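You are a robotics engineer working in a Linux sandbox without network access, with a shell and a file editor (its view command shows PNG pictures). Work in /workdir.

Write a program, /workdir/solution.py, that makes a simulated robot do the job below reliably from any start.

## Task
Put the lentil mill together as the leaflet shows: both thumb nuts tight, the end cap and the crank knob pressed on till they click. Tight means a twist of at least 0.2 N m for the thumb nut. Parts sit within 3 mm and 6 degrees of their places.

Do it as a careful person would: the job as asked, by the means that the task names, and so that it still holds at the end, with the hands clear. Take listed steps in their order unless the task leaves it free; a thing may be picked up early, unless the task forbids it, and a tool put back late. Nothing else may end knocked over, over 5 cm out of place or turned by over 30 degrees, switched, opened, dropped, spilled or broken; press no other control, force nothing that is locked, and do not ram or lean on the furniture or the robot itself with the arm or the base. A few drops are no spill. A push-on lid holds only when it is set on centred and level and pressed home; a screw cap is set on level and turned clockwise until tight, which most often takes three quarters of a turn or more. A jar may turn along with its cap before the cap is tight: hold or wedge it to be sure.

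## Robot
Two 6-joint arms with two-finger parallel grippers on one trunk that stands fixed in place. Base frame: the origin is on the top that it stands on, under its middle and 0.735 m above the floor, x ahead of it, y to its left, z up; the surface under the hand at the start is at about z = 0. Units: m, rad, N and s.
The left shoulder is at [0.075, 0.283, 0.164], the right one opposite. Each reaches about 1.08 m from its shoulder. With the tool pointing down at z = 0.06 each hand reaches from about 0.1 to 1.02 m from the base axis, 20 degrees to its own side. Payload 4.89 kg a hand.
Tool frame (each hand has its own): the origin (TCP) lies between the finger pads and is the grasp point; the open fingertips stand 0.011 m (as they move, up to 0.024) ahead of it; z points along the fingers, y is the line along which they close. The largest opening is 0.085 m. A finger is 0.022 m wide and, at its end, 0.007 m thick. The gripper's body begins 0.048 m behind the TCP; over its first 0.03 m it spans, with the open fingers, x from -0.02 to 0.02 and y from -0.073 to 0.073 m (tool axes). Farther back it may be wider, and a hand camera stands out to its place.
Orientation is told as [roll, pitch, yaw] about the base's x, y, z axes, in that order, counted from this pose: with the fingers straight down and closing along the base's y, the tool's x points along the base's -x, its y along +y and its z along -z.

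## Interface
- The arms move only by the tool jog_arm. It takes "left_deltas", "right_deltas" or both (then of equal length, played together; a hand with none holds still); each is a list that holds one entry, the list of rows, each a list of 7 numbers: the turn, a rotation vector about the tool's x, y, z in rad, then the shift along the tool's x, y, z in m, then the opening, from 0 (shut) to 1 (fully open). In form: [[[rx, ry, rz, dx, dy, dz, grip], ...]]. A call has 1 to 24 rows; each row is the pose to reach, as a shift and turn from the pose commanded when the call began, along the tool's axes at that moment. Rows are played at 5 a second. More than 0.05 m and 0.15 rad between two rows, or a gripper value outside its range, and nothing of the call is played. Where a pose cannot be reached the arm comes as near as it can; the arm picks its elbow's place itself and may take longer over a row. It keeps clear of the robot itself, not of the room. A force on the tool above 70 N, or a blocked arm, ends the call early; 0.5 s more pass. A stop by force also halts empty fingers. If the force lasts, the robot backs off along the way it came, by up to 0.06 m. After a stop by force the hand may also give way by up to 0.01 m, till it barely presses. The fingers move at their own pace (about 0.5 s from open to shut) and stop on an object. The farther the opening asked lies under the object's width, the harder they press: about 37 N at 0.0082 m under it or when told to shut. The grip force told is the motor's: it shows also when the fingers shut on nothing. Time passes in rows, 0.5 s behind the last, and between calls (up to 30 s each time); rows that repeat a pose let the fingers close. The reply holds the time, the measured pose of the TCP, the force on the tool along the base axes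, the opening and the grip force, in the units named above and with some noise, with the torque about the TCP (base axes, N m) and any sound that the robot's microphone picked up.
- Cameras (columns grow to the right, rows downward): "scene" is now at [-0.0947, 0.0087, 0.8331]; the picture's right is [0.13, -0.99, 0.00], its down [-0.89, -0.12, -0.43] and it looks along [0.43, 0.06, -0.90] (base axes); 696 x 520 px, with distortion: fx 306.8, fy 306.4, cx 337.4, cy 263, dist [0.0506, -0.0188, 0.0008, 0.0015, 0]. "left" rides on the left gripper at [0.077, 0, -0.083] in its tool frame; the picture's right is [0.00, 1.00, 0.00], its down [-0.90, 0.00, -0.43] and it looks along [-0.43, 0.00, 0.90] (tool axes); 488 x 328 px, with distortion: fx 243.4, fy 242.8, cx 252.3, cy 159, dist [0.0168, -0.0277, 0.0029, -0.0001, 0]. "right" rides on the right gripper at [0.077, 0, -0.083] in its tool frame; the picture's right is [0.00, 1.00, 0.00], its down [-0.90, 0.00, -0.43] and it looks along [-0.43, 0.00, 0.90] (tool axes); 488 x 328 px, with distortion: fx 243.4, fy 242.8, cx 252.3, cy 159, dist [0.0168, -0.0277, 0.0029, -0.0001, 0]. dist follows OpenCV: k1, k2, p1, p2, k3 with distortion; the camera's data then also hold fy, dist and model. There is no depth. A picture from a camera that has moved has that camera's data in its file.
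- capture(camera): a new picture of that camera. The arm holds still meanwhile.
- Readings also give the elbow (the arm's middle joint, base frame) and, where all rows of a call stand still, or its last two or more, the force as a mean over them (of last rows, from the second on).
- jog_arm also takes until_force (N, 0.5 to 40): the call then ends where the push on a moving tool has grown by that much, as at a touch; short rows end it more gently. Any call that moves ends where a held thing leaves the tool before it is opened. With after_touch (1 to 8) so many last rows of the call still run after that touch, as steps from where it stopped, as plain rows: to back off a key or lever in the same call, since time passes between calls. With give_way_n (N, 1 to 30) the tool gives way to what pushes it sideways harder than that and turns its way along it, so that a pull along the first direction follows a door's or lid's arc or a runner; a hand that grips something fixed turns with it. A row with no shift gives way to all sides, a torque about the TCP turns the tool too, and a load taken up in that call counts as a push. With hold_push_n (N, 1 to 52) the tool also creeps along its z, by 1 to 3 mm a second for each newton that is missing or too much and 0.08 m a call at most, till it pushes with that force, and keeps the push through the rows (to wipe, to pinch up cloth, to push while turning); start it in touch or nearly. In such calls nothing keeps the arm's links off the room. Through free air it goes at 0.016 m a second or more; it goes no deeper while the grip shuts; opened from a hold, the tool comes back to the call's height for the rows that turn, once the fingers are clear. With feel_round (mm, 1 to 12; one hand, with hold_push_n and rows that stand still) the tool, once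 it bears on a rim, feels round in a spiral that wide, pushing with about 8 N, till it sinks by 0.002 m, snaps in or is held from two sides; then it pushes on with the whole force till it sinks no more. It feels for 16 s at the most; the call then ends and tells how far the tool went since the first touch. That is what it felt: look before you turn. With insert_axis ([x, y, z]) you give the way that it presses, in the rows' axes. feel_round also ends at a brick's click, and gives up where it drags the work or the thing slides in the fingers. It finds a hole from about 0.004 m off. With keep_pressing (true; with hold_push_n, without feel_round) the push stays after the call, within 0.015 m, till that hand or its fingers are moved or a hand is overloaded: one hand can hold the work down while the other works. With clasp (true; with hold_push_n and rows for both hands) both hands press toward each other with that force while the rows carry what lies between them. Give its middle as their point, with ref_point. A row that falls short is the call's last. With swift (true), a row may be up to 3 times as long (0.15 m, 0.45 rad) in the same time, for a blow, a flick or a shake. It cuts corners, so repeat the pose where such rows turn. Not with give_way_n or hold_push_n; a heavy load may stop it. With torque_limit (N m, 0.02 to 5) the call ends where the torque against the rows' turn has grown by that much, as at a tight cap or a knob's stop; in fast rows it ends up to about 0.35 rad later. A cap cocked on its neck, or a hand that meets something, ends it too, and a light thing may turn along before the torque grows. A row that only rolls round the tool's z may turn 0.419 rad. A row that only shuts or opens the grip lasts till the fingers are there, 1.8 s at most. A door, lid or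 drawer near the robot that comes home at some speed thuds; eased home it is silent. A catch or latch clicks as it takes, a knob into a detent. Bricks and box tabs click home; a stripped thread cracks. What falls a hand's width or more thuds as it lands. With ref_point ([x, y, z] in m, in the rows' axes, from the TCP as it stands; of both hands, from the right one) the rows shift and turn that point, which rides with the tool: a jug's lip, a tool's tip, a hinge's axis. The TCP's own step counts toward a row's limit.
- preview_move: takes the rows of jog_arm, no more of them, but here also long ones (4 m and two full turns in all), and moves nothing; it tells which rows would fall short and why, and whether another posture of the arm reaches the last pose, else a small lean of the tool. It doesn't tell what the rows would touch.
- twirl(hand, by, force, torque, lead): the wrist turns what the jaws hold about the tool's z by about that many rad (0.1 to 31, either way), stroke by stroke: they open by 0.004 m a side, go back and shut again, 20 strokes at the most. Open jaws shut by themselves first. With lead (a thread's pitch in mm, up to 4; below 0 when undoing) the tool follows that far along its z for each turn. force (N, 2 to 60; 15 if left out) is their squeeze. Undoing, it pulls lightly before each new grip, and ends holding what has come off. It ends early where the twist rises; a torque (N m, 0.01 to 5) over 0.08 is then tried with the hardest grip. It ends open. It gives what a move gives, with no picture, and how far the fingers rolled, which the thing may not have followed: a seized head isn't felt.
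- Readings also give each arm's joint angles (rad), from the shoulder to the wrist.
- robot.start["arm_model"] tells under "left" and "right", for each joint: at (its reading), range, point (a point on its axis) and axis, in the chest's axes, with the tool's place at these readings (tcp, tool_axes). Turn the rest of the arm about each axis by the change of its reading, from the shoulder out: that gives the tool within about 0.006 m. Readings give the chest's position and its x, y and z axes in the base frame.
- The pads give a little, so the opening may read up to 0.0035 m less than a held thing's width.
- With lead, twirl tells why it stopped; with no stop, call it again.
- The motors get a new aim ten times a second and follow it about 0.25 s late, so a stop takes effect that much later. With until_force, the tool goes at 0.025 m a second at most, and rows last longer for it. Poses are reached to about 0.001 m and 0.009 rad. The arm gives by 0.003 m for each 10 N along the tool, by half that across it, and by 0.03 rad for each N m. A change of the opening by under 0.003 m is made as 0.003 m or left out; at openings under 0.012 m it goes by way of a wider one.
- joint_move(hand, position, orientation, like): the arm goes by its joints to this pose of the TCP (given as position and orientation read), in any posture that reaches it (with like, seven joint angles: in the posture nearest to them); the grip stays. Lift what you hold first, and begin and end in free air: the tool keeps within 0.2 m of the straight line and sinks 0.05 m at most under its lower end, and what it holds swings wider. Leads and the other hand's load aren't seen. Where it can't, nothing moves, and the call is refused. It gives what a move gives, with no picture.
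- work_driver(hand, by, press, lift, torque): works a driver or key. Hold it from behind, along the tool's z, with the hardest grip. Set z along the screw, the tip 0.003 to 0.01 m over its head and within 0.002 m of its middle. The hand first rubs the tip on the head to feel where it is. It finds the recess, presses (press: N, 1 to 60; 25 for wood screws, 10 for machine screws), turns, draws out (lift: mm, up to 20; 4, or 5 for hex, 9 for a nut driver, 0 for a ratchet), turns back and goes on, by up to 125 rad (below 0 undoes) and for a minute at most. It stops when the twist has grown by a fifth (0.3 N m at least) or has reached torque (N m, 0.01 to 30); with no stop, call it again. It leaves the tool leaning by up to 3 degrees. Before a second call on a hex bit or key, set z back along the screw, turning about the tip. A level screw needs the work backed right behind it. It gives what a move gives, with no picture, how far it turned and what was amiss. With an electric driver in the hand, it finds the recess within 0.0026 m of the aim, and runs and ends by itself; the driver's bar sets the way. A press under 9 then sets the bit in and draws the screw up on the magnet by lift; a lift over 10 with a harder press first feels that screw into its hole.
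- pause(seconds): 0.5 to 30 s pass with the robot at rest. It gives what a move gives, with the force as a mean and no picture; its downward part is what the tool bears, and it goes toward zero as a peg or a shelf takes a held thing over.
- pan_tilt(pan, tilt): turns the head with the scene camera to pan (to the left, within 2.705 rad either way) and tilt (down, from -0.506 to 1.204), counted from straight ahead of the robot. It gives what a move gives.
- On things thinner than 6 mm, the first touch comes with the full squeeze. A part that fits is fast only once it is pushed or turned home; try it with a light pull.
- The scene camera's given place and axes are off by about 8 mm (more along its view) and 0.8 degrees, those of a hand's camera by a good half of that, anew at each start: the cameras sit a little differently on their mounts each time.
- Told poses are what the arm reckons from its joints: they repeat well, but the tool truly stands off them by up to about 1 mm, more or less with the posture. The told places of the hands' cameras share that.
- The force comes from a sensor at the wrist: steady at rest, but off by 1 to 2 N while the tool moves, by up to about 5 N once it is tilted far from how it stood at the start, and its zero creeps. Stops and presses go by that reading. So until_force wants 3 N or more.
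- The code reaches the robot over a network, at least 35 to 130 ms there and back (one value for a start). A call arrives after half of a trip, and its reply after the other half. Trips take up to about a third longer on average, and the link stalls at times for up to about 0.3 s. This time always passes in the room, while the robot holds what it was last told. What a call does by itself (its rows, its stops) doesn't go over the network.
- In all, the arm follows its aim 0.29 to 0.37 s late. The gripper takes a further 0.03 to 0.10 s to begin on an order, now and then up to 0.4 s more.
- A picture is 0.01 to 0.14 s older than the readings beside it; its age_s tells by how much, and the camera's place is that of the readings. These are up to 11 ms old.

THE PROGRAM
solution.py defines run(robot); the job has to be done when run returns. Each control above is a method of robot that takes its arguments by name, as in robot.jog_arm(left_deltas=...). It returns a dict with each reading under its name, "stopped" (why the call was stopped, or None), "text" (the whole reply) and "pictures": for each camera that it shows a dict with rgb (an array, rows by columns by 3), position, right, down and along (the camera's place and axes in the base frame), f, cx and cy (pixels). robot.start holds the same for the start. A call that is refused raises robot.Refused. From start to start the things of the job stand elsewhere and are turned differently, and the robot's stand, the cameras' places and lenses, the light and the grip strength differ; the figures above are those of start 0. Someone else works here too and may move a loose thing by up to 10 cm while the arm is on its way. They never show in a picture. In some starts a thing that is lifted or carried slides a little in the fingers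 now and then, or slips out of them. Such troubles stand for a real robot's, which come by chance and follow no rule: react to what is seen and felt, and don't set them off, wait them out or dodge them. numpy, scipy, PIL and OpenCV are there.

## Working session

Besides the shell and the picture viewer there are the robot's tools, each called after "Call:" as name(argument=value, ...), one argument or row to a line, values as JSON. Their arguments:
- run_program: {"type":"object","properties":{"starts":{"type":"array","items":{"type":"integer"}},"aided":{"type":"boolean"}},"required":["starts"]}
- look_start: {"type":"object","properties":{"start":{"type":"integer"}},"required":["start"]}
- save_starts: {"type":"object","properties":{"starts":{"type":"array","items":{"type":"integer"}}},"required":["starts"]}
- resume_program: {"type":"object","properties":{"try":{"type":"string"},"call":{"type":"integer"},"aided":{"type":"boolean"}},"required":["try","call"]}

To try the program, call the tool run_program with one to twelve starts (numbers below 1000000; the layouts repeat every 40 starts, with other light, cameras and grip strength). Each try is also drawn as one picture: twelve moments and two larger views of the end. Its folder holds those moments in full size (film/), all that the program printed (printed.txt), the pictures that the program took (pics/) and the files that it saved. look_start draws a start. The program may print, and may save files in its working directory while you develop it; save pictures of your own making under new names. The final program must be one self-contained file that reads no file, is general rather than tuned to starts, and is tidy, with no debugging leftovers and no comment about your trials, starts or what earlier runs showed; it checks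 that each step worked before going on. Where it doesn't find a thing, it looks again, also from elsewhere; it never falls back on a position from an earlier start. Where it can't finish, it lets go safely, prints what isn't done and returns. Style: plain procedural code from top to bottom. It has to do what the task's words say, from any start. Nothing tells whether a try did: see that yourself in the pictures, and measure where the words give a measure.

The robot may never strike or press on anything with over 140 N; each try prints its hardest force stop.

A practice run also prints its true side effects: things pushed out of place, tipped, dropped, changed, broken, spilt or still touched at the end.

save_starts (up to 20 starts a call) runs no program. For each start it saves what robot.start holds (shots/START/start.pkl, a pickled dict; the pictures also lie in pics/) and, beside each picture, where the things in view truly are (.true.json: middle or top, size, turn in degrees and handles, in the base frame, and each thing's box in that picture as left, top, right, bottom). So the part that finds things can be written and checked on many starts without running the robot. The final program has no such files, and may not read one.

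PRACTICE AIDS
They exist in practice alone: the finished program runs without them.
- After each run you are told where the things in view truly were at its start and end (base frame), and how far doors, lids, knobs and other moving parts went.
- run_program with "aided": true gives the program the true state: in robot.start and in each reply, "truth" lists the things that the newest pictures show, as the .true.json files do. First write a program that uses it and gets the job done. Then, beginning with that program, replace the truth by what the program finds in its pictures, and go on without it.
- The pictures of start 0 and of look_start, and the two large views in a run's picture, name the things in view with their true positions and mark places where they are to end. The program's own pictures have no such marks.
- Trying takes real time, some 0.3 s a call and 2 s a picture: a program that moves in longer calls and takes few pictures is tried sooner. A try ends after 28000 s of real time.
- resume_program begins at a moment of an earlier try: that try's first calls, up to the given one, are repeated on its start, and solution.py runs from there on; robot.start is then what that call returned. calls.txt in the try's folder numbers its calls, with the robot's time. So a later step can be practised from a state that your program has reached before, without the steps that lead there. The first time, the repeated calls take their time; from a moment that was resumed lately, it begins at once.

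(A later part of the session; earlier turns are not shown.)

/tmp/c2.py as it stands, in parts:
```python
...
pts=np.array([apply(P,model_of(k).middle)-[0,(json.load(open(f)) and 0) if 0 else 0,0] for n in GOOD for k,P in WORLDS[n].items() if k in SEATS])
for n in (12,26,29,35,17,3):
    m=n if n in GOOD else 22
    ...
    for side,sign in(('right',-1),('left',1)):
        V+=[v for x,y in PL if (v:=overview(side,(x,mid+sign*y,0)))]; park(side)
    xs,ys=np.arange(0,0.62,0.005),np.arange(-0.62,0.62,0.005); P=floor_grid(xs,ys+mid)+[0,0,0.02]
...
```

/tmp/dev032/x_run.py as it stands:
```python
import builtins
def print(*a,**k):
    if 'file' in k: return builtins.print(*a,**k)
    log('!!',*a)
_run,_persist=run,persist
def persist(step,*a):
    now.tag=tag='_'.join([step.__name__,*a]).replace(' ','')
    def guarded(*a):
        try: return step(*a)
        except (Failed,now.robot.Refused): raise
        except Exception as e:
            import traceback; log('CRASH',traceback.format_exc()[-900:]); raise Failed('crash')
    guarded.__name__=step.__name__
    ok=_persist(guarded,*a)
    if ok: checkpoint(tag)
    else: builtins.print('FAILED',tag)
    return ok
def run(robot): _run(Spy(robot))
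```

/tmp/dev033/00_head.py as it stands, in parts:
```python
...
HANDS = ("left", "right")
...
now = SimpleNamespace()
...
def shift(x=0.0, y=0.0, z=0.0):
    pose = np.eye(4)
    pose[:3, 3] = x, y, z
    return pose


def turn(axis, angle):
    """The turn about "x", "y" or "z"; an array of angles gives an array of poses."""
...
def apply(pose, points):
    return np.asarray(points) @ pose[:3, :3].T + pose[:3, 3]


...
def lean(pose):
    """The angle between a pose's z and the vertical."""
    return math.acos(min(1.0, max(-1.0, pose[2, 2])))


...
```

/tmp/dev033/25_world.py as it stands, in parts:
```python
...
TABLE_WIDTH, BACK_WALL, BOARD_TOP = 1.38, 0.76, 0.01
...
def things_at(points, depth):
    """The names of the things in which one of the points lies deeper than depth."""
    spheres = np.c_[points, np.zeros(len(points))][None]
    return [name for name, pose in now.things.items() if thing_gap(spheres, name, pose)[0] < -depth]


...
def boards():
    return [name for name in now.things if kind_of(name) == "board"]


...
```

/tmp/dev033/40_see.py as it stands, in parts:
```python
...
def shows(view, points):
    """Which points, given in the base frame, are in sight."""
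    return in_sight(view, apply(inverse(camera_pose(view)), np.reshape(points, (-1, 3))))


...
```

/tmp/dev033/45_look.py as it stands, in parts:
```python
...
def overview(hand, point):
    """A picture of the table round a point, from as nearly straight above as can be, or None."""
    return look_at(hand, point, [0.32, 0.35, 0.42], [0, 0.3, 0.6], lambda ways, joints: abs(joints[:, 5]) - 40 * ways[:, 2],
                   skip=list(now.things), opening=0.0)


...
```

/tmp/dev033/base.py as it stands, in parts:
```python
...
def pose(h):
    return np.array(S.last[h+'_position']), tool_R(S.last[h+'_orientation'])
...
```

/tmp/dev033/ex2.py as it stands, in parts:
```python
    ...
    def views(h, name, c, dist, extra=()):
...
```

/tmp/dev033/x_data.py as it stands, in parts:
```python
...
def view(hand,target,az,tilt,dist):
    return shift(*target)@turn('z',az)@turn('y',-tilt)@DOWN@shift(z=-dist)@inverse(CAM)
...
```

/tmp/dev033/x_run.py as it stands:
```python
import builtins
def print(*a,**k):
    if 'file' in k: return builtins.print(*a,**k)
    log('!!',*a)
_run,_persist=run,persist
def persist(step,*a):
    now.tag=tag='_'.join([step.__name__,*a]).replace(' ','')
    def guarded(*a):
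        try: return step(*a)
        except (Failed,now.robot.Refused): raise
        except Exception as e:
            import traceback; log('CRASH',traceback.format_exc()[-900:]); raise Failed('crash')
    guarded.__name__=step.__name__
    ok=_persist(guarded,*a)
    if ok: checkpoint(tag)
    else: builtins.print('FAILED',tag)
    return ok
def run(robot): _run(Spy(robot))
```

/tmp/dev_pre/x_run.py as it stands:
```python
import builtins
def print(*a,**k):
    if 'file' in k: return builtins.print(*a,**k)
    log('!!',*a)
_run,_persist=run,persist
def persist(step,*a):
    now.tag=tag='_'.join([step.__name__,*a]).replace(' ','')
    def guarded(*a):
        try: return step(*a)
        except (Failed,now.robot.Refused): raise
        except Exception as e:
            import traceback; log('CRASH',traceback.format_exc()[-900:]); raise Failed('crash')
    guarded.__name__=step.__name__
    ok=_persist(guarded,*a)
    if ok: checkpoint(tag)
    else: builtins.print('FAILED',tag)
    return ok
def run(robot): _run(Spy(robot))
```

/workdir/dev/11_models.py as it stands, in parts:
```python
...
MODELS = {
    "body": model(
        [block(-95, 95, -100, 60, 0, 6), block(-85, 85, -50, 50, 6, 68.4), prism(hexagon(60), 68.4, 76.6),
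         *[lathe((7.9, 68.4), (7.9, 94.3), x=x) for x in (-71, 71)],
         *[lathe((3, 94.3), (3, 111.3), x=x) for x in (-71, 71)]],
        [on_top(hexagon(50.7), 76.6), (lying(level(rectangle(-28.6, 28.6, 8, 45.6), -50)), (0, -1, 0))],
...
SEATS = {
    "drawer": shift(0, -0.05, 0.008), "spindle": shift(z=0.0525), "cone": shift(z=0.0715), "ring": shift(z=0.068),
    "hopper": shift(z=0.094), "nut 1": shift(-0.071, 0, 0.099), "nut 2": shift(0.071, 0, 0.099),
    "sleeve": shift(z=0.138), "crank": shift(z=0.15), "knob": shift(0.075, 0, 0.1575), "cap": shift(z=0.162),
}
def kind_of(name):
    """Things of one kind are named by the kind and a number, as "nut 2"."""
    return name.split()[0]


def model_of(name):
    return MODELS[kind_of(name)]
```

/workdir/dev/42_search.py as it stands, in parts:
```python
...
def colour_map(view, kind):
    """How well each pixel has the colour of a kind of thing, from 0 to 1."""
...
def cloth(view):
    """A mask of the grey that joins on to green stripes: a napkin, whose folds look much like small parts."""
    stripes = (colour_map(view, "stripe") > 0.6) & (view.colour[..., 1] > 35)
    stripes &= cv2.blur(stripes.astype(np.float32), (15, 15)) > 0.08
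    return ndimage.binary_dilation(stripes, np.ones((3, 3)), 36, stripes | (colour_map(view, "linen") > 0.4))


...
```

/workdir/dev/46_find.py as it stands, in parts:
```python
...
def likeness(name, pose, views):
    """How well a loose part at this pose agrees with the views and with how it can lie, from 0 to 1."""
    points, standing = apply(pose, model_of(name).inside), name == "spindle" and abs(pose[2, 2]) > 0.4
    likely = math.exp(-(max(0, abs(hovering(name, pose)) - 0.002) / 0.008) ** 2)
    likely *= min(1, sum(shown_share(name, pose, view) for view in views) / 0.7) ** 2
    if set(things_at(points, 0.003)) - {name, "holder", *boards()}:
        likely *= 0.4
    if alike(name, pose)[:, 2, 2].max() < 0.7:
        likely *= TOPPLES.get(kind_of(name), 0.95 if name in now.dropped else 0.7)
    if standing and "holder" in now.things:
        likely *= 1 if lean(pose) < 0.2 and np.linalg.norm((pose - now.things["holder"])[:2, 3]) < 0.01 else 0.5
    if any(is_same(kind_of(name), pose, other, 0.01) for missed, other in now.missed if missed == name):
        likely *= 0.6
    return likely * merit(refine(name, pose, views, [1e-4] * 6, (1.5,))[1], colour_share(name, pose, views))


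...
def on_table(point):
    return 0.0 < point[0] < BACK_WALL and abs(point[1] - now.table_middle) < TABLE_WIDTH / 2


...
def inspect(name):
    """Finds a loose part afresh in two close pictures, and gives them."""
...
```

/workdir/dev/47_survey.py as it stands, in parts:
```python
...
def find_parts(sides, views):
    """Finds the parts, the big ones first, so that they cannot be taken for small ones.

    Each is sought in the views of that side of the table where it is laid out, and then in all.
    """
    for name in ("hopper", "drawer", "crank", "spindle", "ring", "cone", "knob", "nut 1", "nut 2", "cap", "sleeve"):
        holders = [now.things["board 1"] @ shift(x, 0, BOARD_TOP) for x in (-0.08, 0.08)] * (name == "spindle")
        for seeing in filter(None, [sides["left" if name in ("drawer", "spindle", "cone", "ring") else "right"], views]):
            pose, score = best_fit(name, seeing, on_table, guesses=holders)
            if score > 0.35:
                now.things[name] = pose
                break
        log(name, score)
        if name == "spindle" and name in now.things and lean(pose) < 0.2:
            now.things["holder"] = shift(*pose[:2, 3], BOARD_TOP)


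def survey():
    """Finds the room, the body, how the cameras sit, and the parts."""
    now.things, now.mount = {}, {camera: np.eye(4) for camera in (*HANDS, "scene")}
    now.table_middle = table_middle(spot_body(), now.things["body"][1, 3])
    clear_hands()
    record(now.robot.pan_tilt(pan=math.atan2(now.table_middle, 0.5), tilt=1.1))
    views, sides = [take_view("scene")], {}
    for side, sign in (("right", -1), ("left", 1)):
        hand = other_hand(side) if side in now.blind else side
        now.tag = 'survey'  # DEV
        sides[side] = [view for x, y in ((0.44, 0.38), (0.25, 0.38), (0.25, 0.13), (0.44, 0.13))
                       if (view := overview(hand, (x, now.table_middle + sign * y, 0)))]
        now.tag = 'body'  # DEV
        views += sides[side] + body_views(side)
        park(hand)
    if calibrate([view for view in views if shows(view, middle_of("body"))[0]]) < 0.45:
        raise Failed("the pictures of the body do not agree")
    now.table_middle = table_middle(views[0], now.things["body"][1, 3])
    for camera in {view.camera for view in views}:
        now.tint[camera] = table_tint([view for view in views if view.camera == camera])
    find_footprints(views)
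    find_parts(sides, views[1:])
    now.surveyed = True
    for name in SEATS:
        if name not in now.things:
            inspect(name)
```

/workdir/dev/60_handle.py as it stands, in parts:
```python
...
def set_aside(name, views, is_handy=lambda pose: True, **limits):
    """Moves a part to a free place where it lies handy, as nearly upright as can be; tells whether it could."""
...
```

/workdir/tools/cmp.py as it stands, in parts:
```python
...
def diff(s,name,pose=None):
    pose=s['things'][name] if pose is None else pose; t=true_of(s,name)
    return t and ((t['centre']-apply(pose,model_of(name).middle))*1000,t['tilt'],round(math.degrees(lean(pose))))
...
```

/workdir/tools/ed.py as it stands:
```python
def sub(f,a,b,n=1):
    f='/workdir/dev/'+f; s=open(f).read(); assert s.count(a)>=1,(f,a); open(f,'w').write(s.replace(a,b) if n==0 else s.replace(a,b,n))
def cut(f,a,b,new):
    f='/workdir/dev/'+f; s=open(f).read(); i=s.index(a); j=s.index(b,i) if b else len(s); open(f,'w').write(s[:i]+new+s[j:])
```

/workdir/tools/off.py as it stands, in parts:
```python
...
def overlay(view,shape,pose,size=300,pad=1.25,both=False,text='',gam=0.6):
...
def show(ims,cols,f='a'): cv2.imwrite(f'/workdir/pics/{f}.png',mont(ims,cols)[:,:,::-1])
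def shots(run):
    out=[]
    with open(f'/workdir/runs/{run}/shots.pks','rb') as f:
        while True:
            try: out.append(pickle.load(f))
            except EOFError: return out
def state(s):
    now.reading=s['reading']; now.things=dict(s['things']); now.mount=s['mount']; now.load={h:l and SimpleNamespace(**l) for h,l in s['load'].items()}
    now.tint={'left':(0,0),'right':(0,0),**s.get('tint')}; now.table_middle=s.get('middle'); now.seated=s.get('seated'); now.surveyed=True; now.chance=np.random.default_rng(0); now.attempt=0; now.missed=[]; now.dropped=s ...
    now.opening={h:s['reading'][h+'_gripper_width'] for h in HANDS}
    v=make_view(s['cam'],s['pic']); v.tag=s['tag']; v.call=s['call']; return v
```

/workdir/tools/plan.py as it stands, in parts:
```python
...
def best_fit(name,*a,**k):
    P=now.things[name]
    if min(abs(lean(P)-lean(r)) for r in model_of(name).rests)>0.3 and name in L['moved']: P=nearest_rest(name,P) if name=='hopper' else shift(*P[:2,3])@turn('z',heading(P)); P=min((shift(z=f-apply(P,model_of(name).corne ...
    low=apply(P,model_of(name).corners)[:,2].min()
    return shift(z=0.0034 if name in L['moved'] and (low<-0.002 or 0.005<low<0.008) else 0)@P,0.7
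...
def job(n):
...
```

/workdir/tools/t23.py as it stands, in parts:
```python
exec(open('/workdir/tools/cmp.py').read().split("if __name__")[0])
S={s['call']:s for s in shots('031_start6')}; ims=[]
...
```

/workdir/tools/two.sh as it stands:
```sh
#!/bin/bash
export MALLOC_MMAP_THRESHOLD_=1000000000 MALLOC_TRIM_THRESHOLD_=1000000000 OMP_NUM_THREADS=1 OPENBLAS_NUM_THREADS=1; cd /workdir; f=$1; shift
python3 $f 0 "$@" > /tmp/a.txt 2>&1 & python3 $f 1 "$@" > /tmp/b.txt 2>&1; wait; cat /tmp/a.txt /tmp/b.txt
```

View /workdir/pics/a.png

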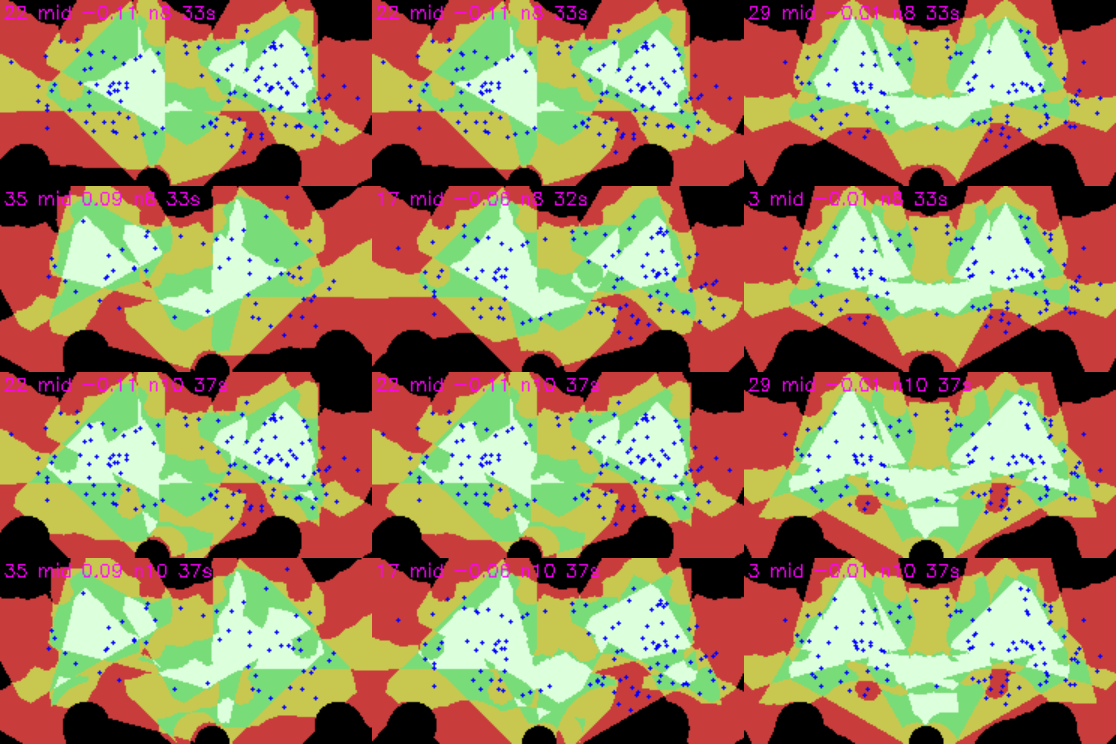

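```bash
cd /workdir; sed -i 's/(x,mid+sign\*y,0)/(x,mid*(x>0.2)+sign*y,0)/' /tmp/c2.py; sed -i 's/for n in (12,26,29,35,17,3)/for n in (23,26,29,35,17,25)/' /tmp/c2.py; python3 /tmp/c2.py "((0.44,0.38),(0.25,0.4),(0.17,0.23),(0.25,0.13),(0.44,0.13))" a 2>&1 | tail -3 & python3 /tmp/c2.py "((0.44,0.38),(0.25,0.42),(0.19,0.27),(0.25,0.13),(0.44,0.13))" b 2>&1 | tail -3; wait; python3 -c "
import cv2,numpy as np
cv2.imwrite('/workdir/pics/a.png',np.vstack([cv2.imread('/workdir/pics/%s.png'%k) for k in 'ab']))"
```

```text
(no output)
```

View /workdir/pics/a.png

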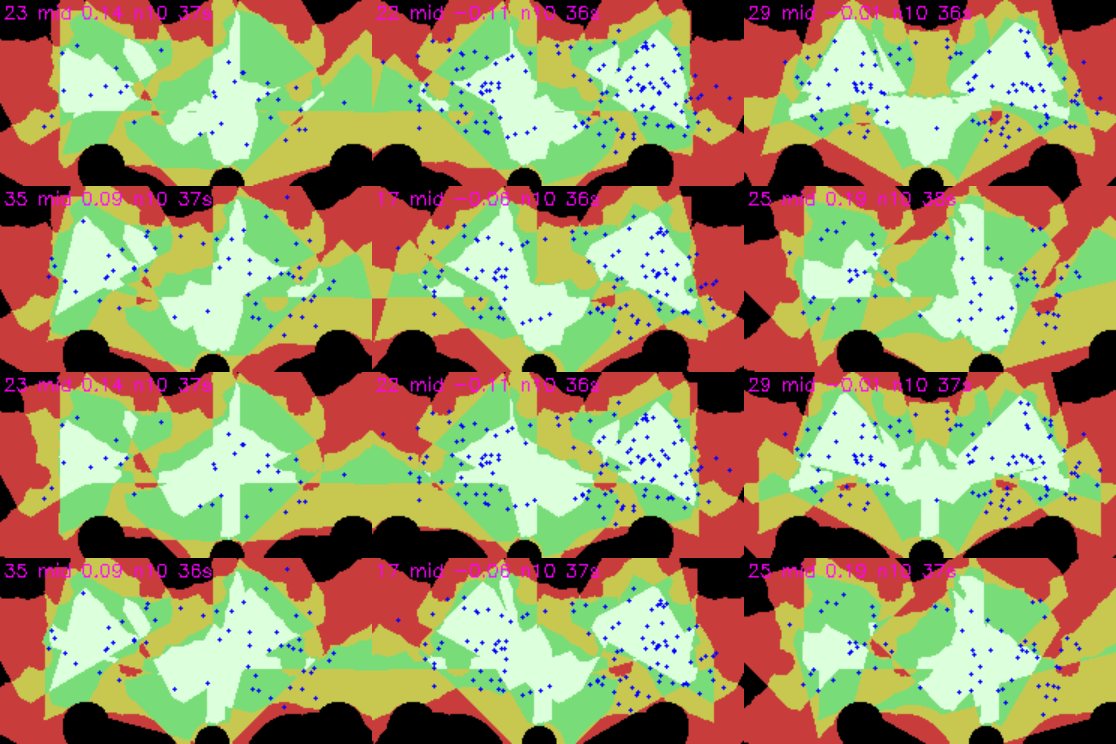

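```bash
cd /workdir; cat > /tmp/e.py <<'E'
exec(open('/workdir/tools/ed.py').read())
sub('47_survey.py','''        sides[side] = [view for x, y in ((0.44, 0.38), (0.25, 0.38), (0.25, 0.13), (0.44, 0.13))
                       if (view := overview(hand, (x, now.table_middle + sign * y, 0)))]
''','''        inner, outer = now.table_middle + sign * np.array([0.13, 0.39])
        places = [(0.44, outer), (0.25, outer), (0.17, sign * 0.23), (0.25, inner), (0.44, inner)]
        sides[side] = [view for place in places if (view := overview(hand, (*place, 0)))]
''')
E
python3 /tmp/e.py; cat tools/det.py; cat tools/cmp.py | head -30
```

```text
exec(open('/workdir/tools/off.py').read())
import os
def survey_data(run):
    n=int(run.split('start')[1]); S=shots(run); now.mount={c:np.eye(4) for c in('left','right','scene')}; now.load={h:None for h in HANDS}
    now.things=dict(S[0]['things']); now.seated=[]; V=[]; TR.clear(); now.views={}
    for s in S[:15]:
        now.reading=s['reading']; v=make_view(s['cam'],s['pic']); v.tag=s['tag']; V.append(v)
        for t in s.get('truth') or []:
            if 'size' in t: TR[(t['name'],)+tuple(np.round(t['centre'][:2],2))]=t
            elif t['name']=='napkin': now.true_middle=t['centre'][1]+0.594
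    now.table_middle=table_middle(V[0],now.things['body'][1,3])
    return V
def err(kind,P):
    c=apply(P,MODELS[kind].middle); ts=[t for t in TR.values() if NAMES[t['name']]==kind]
    if not ts: return 999,999,999
    t=min(ts,key=lambda t:np.linalg.norm(t['centre']-c)); tl=math.degrees(lean(P))
    if MODELS[kind].reversible: tl=min(tl,180-tl); t={**t,'tilt':min(t['tilt'],180-t['tilt'])}
    return round(np.linalg.norm((t['centre']-c)[:2 if kind=='board' else 3])*1000),round(tl-t['tilt']),round(wrap(math.degrees(heading(P))-t['yaw'],360/MODELS[kind].symmetry)) if MODELS[kind].symmetry<ROUND and t['tilt']<30 else 0
RUNS=['024_start%d'%n for n in (0,1,2,3,7,10,14,17,29,30)]
def room(run):
    V=survey_data(run); now.things,now.mount,now.table_middle,now.tint=pickle.load(open(f'/workdir/runs/{run}/room.pkl','rb')); return V
def true_poses(run,V):
    f=f'/workdir/runs/{run}/true.pkl'
    if os.path.exists(f): return pickle.load(open(f,'rb'))
    out={}
    for t in TR.values():
        k=NAMES[t['name']]
        if k in('body','board','leaflet'): continue
        n=k if k!='nut' else 'nut %d'%(1+('nut 1' in out)); c=np.array(t['centre']); best=None; yaw=np.radians(t['yaw'])
        W=[v for v in V if v.camera!='scene' and shows(v,c)[0]]
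        for d in (np.arange(24)*np.pi/12 if 3<t['tilt']<175 else [0]):
            T=shift(*c)@turn('z',d)@turn('x',np.radians(t['tilt']))@turn('z',yaw-d)@shift(*-model_of(n).middle)
            T,s=refine(n,T,W,[.03,.03,.1,.001,.001,.001],(2,1.5))
            if best is None or s>best[0]: best=s,T
        out[n]=best[1]
    pickle.dump(out,open(f,'wb')); return out
# believed vs true pose of held parts (and body) in each shot of runs
exec(open('/workdir/tools/off.py').read())
def true_of(s,name):
    c=apply(s['things'][name],model_of(name).middle)
    T=[t for t in s.get('truth') or [] if NAMES.get(t['name'])==kind_of(name) and 'size' in t]
    return min(T,key=lambda t:np.linalg.norm(t['centre']-c)) if T else None
def diff(s,name,pose=None):
    pose=s['things'][name] if pose is None else pose; t=true_of(s,name)
    return t and ((t['centre']-apply(pose,model_of(name).middle))*1000,t['tilt'],round(math.degrees(lean(pose))))
if __name__=='__main__' and len(sys.argv)>1:
  for run in sys.argv[1:]:
    print('==',run)
    for s in shots(run):
        for h,l in s['load'].items():
            if l and (d:=diff(s,l['name'])):
                b=diff(s,'body')
                print(s['call'],s['cam'][0],l['name'],'off',d[0].round(1),'tilt true/bel',d[1],d[2],'body',b and b[0].round(1))
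```

```bash
cd /workdir; cat > tools/resurvey.py <<'E'
# replays find_parts on the saved surveys of runs: two.sh tools/resurvey.py 033 031
import sys; A_=sys.argv[1:]; sys.argv=sys.argv[:1]
exec(open('/workdir/tools/cmp.py').read())
def replay(d):
    global log
    S=shots(d[14:]); k=next((i for i,s in enumerate(S) if 'board 1' in s['things']),None)
    if k is None: return
    S0=[s for s in S[:k] if s['tag'] in('survey','body') and s['cam']!='scene']; V=[state(s) for s in S0]; state(S[k])
    T={}
    for s in S[:k]:
        for t in s['truth'] or []:
            if 'size' in t: T[(t['name'],)+tuple(np.round(t['centre'][:2],2))]=t
    now.things={n:P for n,P in now.things.items() if kind_of(n) in('body','board','leaflet')}; now.seated=[]
    sides={h:[v for v in V if v.tag=='survey' and v.camera==h] for h in HANDS}; sc={}
    log=lambda n,s,*a: sc.__setitem__(n,s); t0=time.time(); find_parts(sides,V); out=[]
    for n in SEATS:
        if n not in now.things: out.append('-%s(%.2f)'%(n,sc[n])); continue
        r=diff({'truth':list(T.values()),'things':now.things},n)
        if not r: out.append('?%s(%.2f)'%(n,sc[n])); continue
        e=np.linalg.norm(r[0]); tt=abs(r[1]-r[2]) if not model_of(n).reversible else abs(min(r[1],180-r[1])-min(r[2],180-r[2]))
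        if e>6 or tt>25 or sc[n]<0.45: out.append('%s(%.2f e%d t%d)'%(n,sc[n],e,tt))
    print(d[14:],'%.0fs'%(time.time()-t0),*out,flush=True)
for d in sorted(sum((glob.glob(f'/workdir/runs/{r}*') for r in A_[1:]),[]))[int(A_[0])::2]: replay(d)
E
time timeout 570 tools/two.sh tools/resurvey.py 033 2>&1 | cut -c1-200
```

```text
033_start12 64s -nut 2(0.30)
033_start17 56s
033_start23 74s knob(0.36 e0 t0)
033_start26 57s
033_start31 56s
033_start33 57s
033_start16 66s -nut 2(0.26)
033_start22 56s drawer(0.43 e15 t0)
033_start25 53s
033_start29 75s spindle(0.44 e1 t1) cone(0.37 e3 t4)
033_start32 59s knob(0.44 e2 t11) cap(0.45 e294 t46)
033_start35 56s sleeve(0.38 e1 t7) knob(0.41 e0 t2)
real	6m6.820s
user	12m0.564s
sys	0m1.845s
```

```bash
cd /workdir; grep -n "cap" runs/033_start32/log.txt | head -12 | cut -c1-150; cat > /tmp/v.py <<'E'
import sys; sys.argv=sys.argv[:1]
exec(open('/workdir/tools/cmp.py').read())
log=lambda *a:None
S=shots('033_start32'); k=next(i for i,s in enumerate(S) if 'board 1' in s['things'])
S0=[s for s in S[:k] if s['tag']=='survey' and s['cam']=='right']; V=[state(s) for s in S0]; state(S[k]); now.things.pop('cap',None); now.things.pop('sleeve',None)
p,sc=best_fit('cap',V,on_table); print(p[:3,3],sc,lean(p))
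t=[t for s in S0 for t in s['truth'] if t['name']=='spindle end cap'][0]; print(t)
q,sq=best_fit('cap',V,lambda x:np.linalg.norm(x-t['centre'])<0.03); print(q[:3,3],sq)
ims=[overlay(v,MODELS['cap'],P,200,4,text='%.2f'%likeness('cap',P,[v])) for P in(p,q) for v in V if shows(v,P[:3,3])[0]]
show(ims,6)
E
python3 /tmp/v.py
```

```text
14:[39 84s] cap 0.5341
163:[361 955s] inspect cap 0.6167 0.6167 [-3104.85   162.43   -97.95    -2.2     -0.94    16.12]
164:[364 960s] inspect cap 0.6128 0.5516 0.688 [ 32.74 102.53 231.26  -0.86  -0.02  -0.56]
165:[368 974s] pregrasp cap right 0.6861 [-1.16 -0.    0.    0.07 -0.1  -0.04] tool [-0.08  0.25 -0.97] 0.016 2.211
167:[375 991s] load cap 1 False 0.5549 [-0.68 -0.26 -0.14 -0.07  0.42 -1.22]
168:[375 991s] load cap 1 True 0.616 [  -0.36 -229.03   -1.2    -0.81    0.69   -0.  ]
171:[377 998s] push cap 1.063 [0.  0.6 1.7]
172:[378 999s] press cap [0.  0.  1.7] [-0.57 -6.08 -0.26  0.01 -0.52  0.98] 
173:[379 1000s] press cap [0.1 0.4 5.3] [ 4.26 -6.09 -0.9  -0.2  -0.51  0.89] 
175:[380 1002s] press cap [0.2 1.2 5.2] [ 7.81 -6.15  0.64 -0.19 -0.31 -0.21] snap
176:[383 1006s] checkpoint press_on_cap cpu 247
[ 0.47 -0.75  0.  ] 0.45083205735387244 0.7614127139752513
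{'name': 'spindle end cap', 'centre': [0.244, -0.569, 0.008], 'size': [0.016, 0.016, 0.019], 'yaw': -162.0, 'tilt': 90, 'foot_top_z': [-0.002, 0.017]}
[ 0.25 -0.54  0.01] 0.2103107374642737
```

View /workdir/pics/a.png

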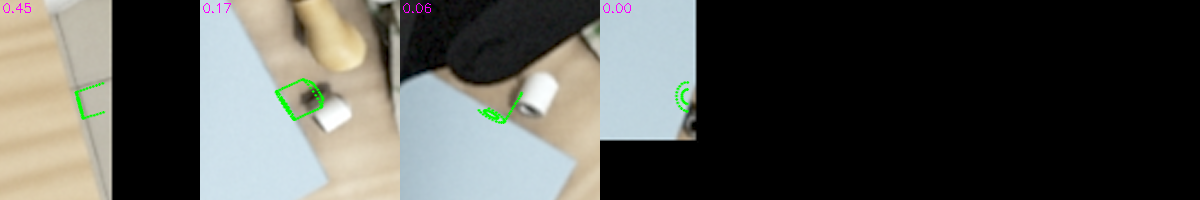

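```bash
cd /workdir; diff /tmp/dev033/42_search.py dev/42_search.py; cat > /tmp/v.py <<'E'
import sys; sys.argv=sys.argv[:1]
exec(open('/workdir/tools/cmp.py').read())
log=lambda *a:None
S=shots('033_start32'); k=next(i for i,s in enumerate(S) if 'board 1' in s['things'])
S0=[s for s in S[:k] if s['tag']=='survey' and s['cam']=='right']; V=[state(s) for s in S0]; state(S[k])
ims=[]
for v in V[:2]:
    im=v.colour.astype('u1'); m=cloth(v); b=im.copy(); b[m]=b[m]//2+np.array([120,0,0],'u1'); st=(colour_map(v,'stripe')>0.6); b[st]=(0,255,0)
    ims+=[cv2.resize(x,None,fx=1.2,fy=1.2) for x in(im,b)]
show(ims,2)
E
python3 /tmp/v.py
```

```text
16a17
> GREY = [(-0.3, -0.08), (0.05, 0.38), (-4, 4)]
20c21
<            "ring": [DULL_STEEL, SHINY_STEEL], "stripe": [GREEN]}
---
>            "ring": [DULL_STEEL, SHINY_STEEL], "stripe": [GREEN], "linen": [GREY]}
33,35c34,36
<             view.matches[kind][board_rims(view)] *= 0.15
<         if kind == "cap":
<             view.matches[kind][cloth(view, view.matches[kind] > 0.4)] *= 0.1
---
>             view.matches[kind][rims(view)] *= 0.15
>         if kind in ("cap", "spindle", "cone", "ring"):
>             view.matches[kind][cloth(view)] *= 0.1
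39,40c40,41
< def cloth(view, white):
<     """A mask of the white that joins on to green stripes: a napkin, whose folds look much like the cap."""
---
> def cloth(view):
>     """A mask of the grey that joins on to green stripes: a napkin, whose folds look much like small parts."""
43c44
<     return ndimage.binary_dilation(stripes, np.ones((3, 3)), iterations=36, mask=white | stripes)
---
>     return ndimage.binary_dilation(stripes, np.ones((3, 3)), 36, stripes | (colour_map(view, "linen") > 0.4))
46,48c47,49
< def board_rims(view):
<     """A mask of the mill's plate and of the boards' edges, which look much like a lying spindle."""
<     whole, rims = MODELS["board"].solids[0], silhouette(view, MODELS["body"].solids[:1], now.things["body"])
---
> def rims(view):
>     """A mask of the mill's plate and of the edges of table and boards, which look much like a lying spindle."""
>     whole, mask = MODELS["board"].solids[0], silhouette(view, MODELS["body"].solids[:1], now.things["body"])
51,52c52,55
<         rims |= cv2.dilate(outer, np.ones((5, 5))) > cv2.erode(top, np.ones((5, 5)))
<     return rims
---
>         mask |= cv2.dilate(outer, np.ones((5, 5))) > cv2.erode(top, np.ones((5, 5)))
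>     edges = [block(x, x + 100, y - 20, y + 20, 0, 1) * MM
>              for x in range(-100, 800, 100) for y in np.array([-0.5, 0.5]) * TABLE_WIDTH / MM]
>     return mask | silhouette(view, edges, shift(y=now.table_middle))
```

View /workdir/pics/a.png

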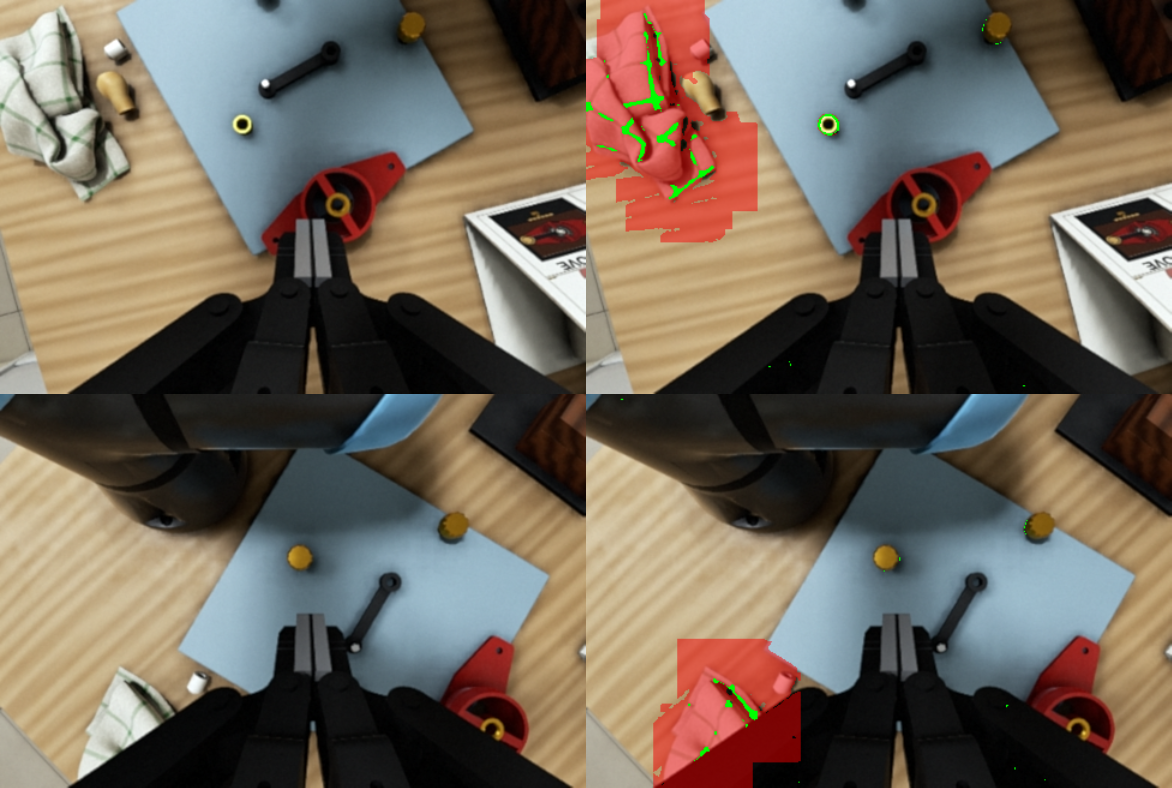

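```bash
cd /workdir; cat > /tmp/e.py <<'E'
exec(open('/workdir/tools/ed.py').read())
sub('42_search.py','GREY = [(-0.3, -0.08), (0.05, 0.38), (-4, 4)]','GREY = [(-0.3, -0.11), (0.17, 0.4), (-4, 4)]')
sub('46_find.py','''    return 0.0 < point[0] < BACK_WALL and abs(point[1] - now.table_middle) < TABLE_WIDTH / 2
''','''    return 0.0 < point[0] < BACK_WALL and abs(point[1] - now.table_middle) < TABLE_WIDTH / 2 - 0.02
''')
sub('46_find.py','''    if set(things_at(points, 0.003)) - {name, "holder", *boards()}:
''','''    if set(things_at(points, 0.003)) - {name, "holder", *boards()} or not on_table(points.mean(axis=0)):
''')
E
python3 /tmp/e.py; cat > /tmp/v.py <<'E'
import sys; sys.argv=sys.argv[:1]
exec(open('/workdir/tools/cmp.py').read())
log=lambda *a:None
ims=[]
for d in sorted(glob.glob('/workdir/runs/033*')):
    S=shots(d[14:]); k=next(i for i,s in enumerate(S) if 'board 1' in s['things'])
    S0=[s for s in S[:k] if s['tag']=='survey' and s['cam']=='right']; V=[state(s) for s in S0]; state(S[k])
    for v in V[:2]:
        im=v.colour.astype('u1'); m=cloth(v); b=im.copy(); b[m]=b[m]//2+np.array([120,0,0],'u1')
        if m.sum()<50: continue
        r,c=np.median(np.argwhere(m),axis=0).astype(int); b=cv2.getRectSubPix(b,(180,180),(float(c),float(r))); cv2.putText(b,d[23:],(2,12),0,0.45,(255,0,255),1); ims.append(b)
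show(ims,6)
E
python3 /tmp/v.py
```

```text
(no output)
```

View /workdir/pics/a.png

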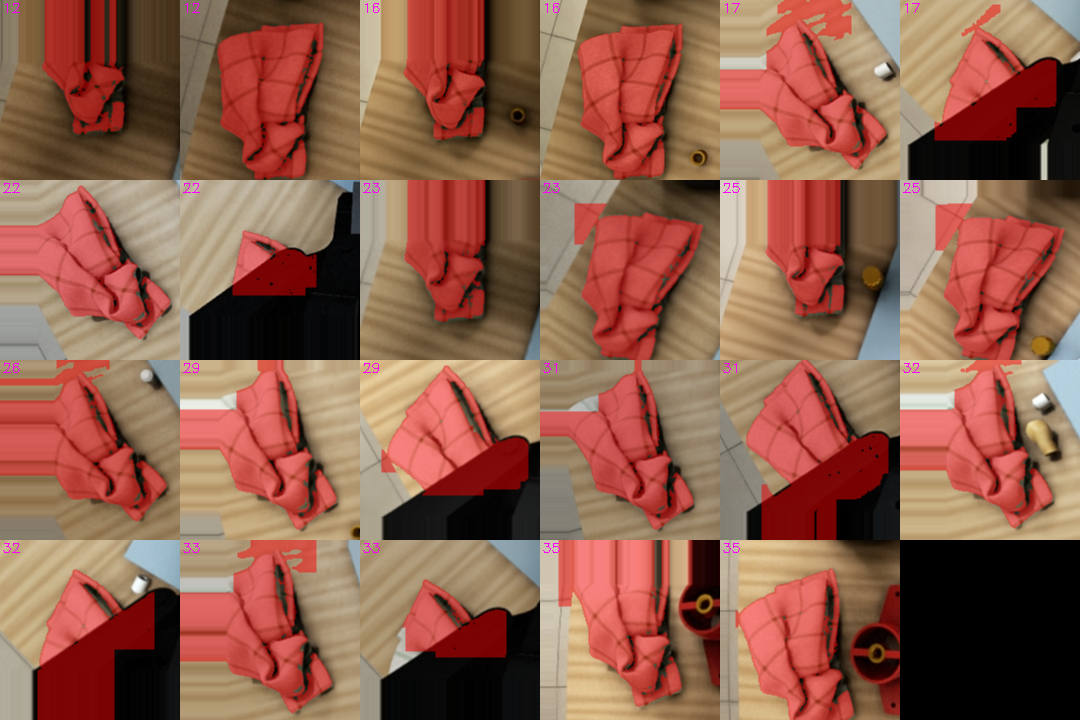

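```bash
cd /workdir; cat > /tmp/e.py <<'E'
exec(open('/workdir/tools/ed.py').read())
sub('42_search.py','''    stripes = (colour_map(view, "stripe") > 0.6) & (view.colour[..., 1] > 35)
''','''    stripes, linen = ((colour_map(view, kind) > 0.6) & (view.colour[..., 1] > 30) for kind in ("stripe", "linen"))
''')
sub('42_search.py','''36, stripes | (colour_map(view, "linen") > 0.4))''','''36, stripes | linen)''')
E
python3 /tmp/e.py; time timeout 575 tools/two.sh tools/resurvey.py 033 2>&1 | cut -c1-200
```

```text
033_start12 64s -nut 2(0.30)
033_start17 57s
033_start23 74s knob(0.36 e0 t0)
033_start26 56s
033_start31 55s
033_start33 56s
033_start16 66s -nut 2(0.26)
033_start22 56s drawer(0.43 e15 t0)
033_start25 53s
033_start29 73s spindle(0.44 e1 t1) cone(0.37 e3 t4)
033_start32 57s knob(0.44 e2 t11)
033_start35 55s sleeve(0.38 e1 t7) knob(0.41 e0 t2)
real	6m4.123s
user	11m53.170s
sys	0m2.652s
```

```bash
cd /workdir; time timeout 575 tools/two.sh tools/resurvey.py 031 2>&1 | cut -c1-200
```

```text
031_start1 60s
031_start13 56s
031_start19 60s -sleeve(0.29)
031_start3 59s -sleeve(0.26) knob(0.36 e267 t88)
031_start5 47s
031_start7 53s
031_start11 62s nut 2(0.38 e2 t12)
031_start14 58s
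031_start2 55s
031_start30 57s
031_start6 54s spindle(0.37 e2 t1) cone(0.44 e1 t4)
real	5m38.857s
user	10m16.351s
sys	0m3.923s
```

```bash
cd /workdir; cat > /tmp/e.py <<'E'
exec(open('/workdir/tools/ed.py').read())
sub('47_survey.py','''    Each is sought in the views of that side of the table where it is laid out, and then in all.
    """
''','''    Each is sought in the views of that side of the table where it is laid out, and then in all.
    Gives the names of those that did not show clearly.
    """
    doubtful = []
''')
sub('47_survey.py','''        log(name, score)
''','''        log(name, score)
        if score < 0.42:
            doubtful.append(name)
''')
sub('47_survey.py','''shift(*pose[:2, 3], BOARD_TOP)

''','''shift(*pose[:2, 3], BOARD_TOP)
    return doubtful

''')
sub('47_survey.py','''    find_parts(sides, views[1:])
    now.surveyed = True
    for name in SEATS:
        if name not in now.things:
            inspect(name)
''','''    doubtful = find_parts(sides, views[1:])
    now.surveyed = True
    for name in doubtful:
        inspect(name)
''')
E
python3 /tmp/e.py
cat > dev/x_flip.py <<'E'

# parts are first laid into odd rests
FLIPS={0:{'drawer':[[(-90,0)],[(0,91),(0,-91)]],'crank':[[(90,0),(-90,0)]]},
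 4:{'cone':[[(0,90)],[(0,180)]],'crank':[[(0,135),(0,125),(0,120)]]},
 9:{'hopper':[[(78,0)],[(145,0),(138,0)]],'cap':[[(0,90)],[(0,180)]]},
 10:{'drawer':[[(-90,0)],[(184,0)]],'knob':[[(0,79)],[(0,180)]]},
 15:{'ring':[[(0,90)]],'hopper':[[(78,0)]],'crank':[[(0,135),(0,125),(0,120)]]}}
START=int(os.getcwd().split('start')[-1]) if 'start' in os.getcwd() else -1
FLIP=dict(FLIPS.get(START,{})); _fetch=fetch
def fetch(name,seat,moves):
    m=model_of(name); keep=m.stances
    for turns in FLIP.pop(name,[]):
        now.dropped.add(name); views=inspect(name)
        st=[turn('x',x)@turn('y',y)@shift(*-m.middle) for x,y in np.radians(turns)]
        m.stances=np.array([shift(z=-apply(s,m.corners)[:,2].min())@s for s in st])
        try: log('INJECT flip',name,turns,set_aside(name,views))
        finally: m.stances=keep
    return _fetch(name,seat,moves)
E
cat > /tmp/f.py <<'E'
import sys; C_=sys.argv[1:]; sys.argv=sys.argv[:1]
exec(open('/workdir/tools/plan.py').read())
_log=log
def log(*a):
    if a[0]=='INJECT flip': print('<flip',a[1],a[2][0],a[3],end='> ')
    _log(*a)
exec(open('/workdir/dev/x_flip.py').read())
for n in [0,4,9,10,15][int(C_[0])::2]:
    FLIP=dict(FLIPS[n]); job(n)
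E
time timeout 570 tools/two.sh /tmp/f.py 2>&1 | grep -v "Gimbal\|stopped =" | cut -c1-600
```

```text
0: [drawer l 11>90] <flip drawer (-90, 0) True> [drawer l 89>91] (drawer 4.9) <flip drawer (0, 91) True> [drawer l 90>90] (drawer 4.7) [drawer l 90>0] [crank r 0>90] <flip crank (90, 0) True> [crank r 90>0] [knob l 102>79] 80p 909/85s
9: [hopper r 6>78] <flip hopper (78, 0) True> [hopper l 78>138] <flip hopper (145, 0) True> [hopper l 180>117] [cap r 0>90] <flip cap (0, 90) True> <flip cap (0, 180) False> 73p 806/48s
15: [nut 1 r 0>0] [ring l 0>90] <flip ring (0, 90) True> <flip hopper (78, 0) False> [crank r 0>119] <flip crank (0, 135) True> [knob r 79>79] 73p 778/47s
4: [cone l 0>90] <flip cone (0, 90) True> [cone l 90>180] <flip cone (0, 180) True> [cone l 180>90] -sleeve [crank r 0>119] <flip crank (0, 135) True> 66p 748/85s
10: [drawer l 0>90] <flip drawer (-90, 0) True> <flip drawer (184, 0) False> [knob r 90>79] <flip knob (0, 79) True> <flip knob (0, 180) False> 69p 772/44s
real	3m1.129s
user	5m7.121s
sys	0m0.646s
```

```bash
cd /workdir; sed -i "s/\[(184,0)\]\]/[(184,0),(-160,0),(-150,0)]]/; s/'cap':\[\[(0,90)\],\[(0,180)\]\]/'cap':[[(0,90)],[(0,180),(0,165)]]/" dev/x_flip.py; tools/build.sh dev/x_lib.py dev/x_run.py dev/x_flip.py; rm -rf /tmp/dev034; cp -r dev /tmp/dev034
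```

```text
(no output)
```

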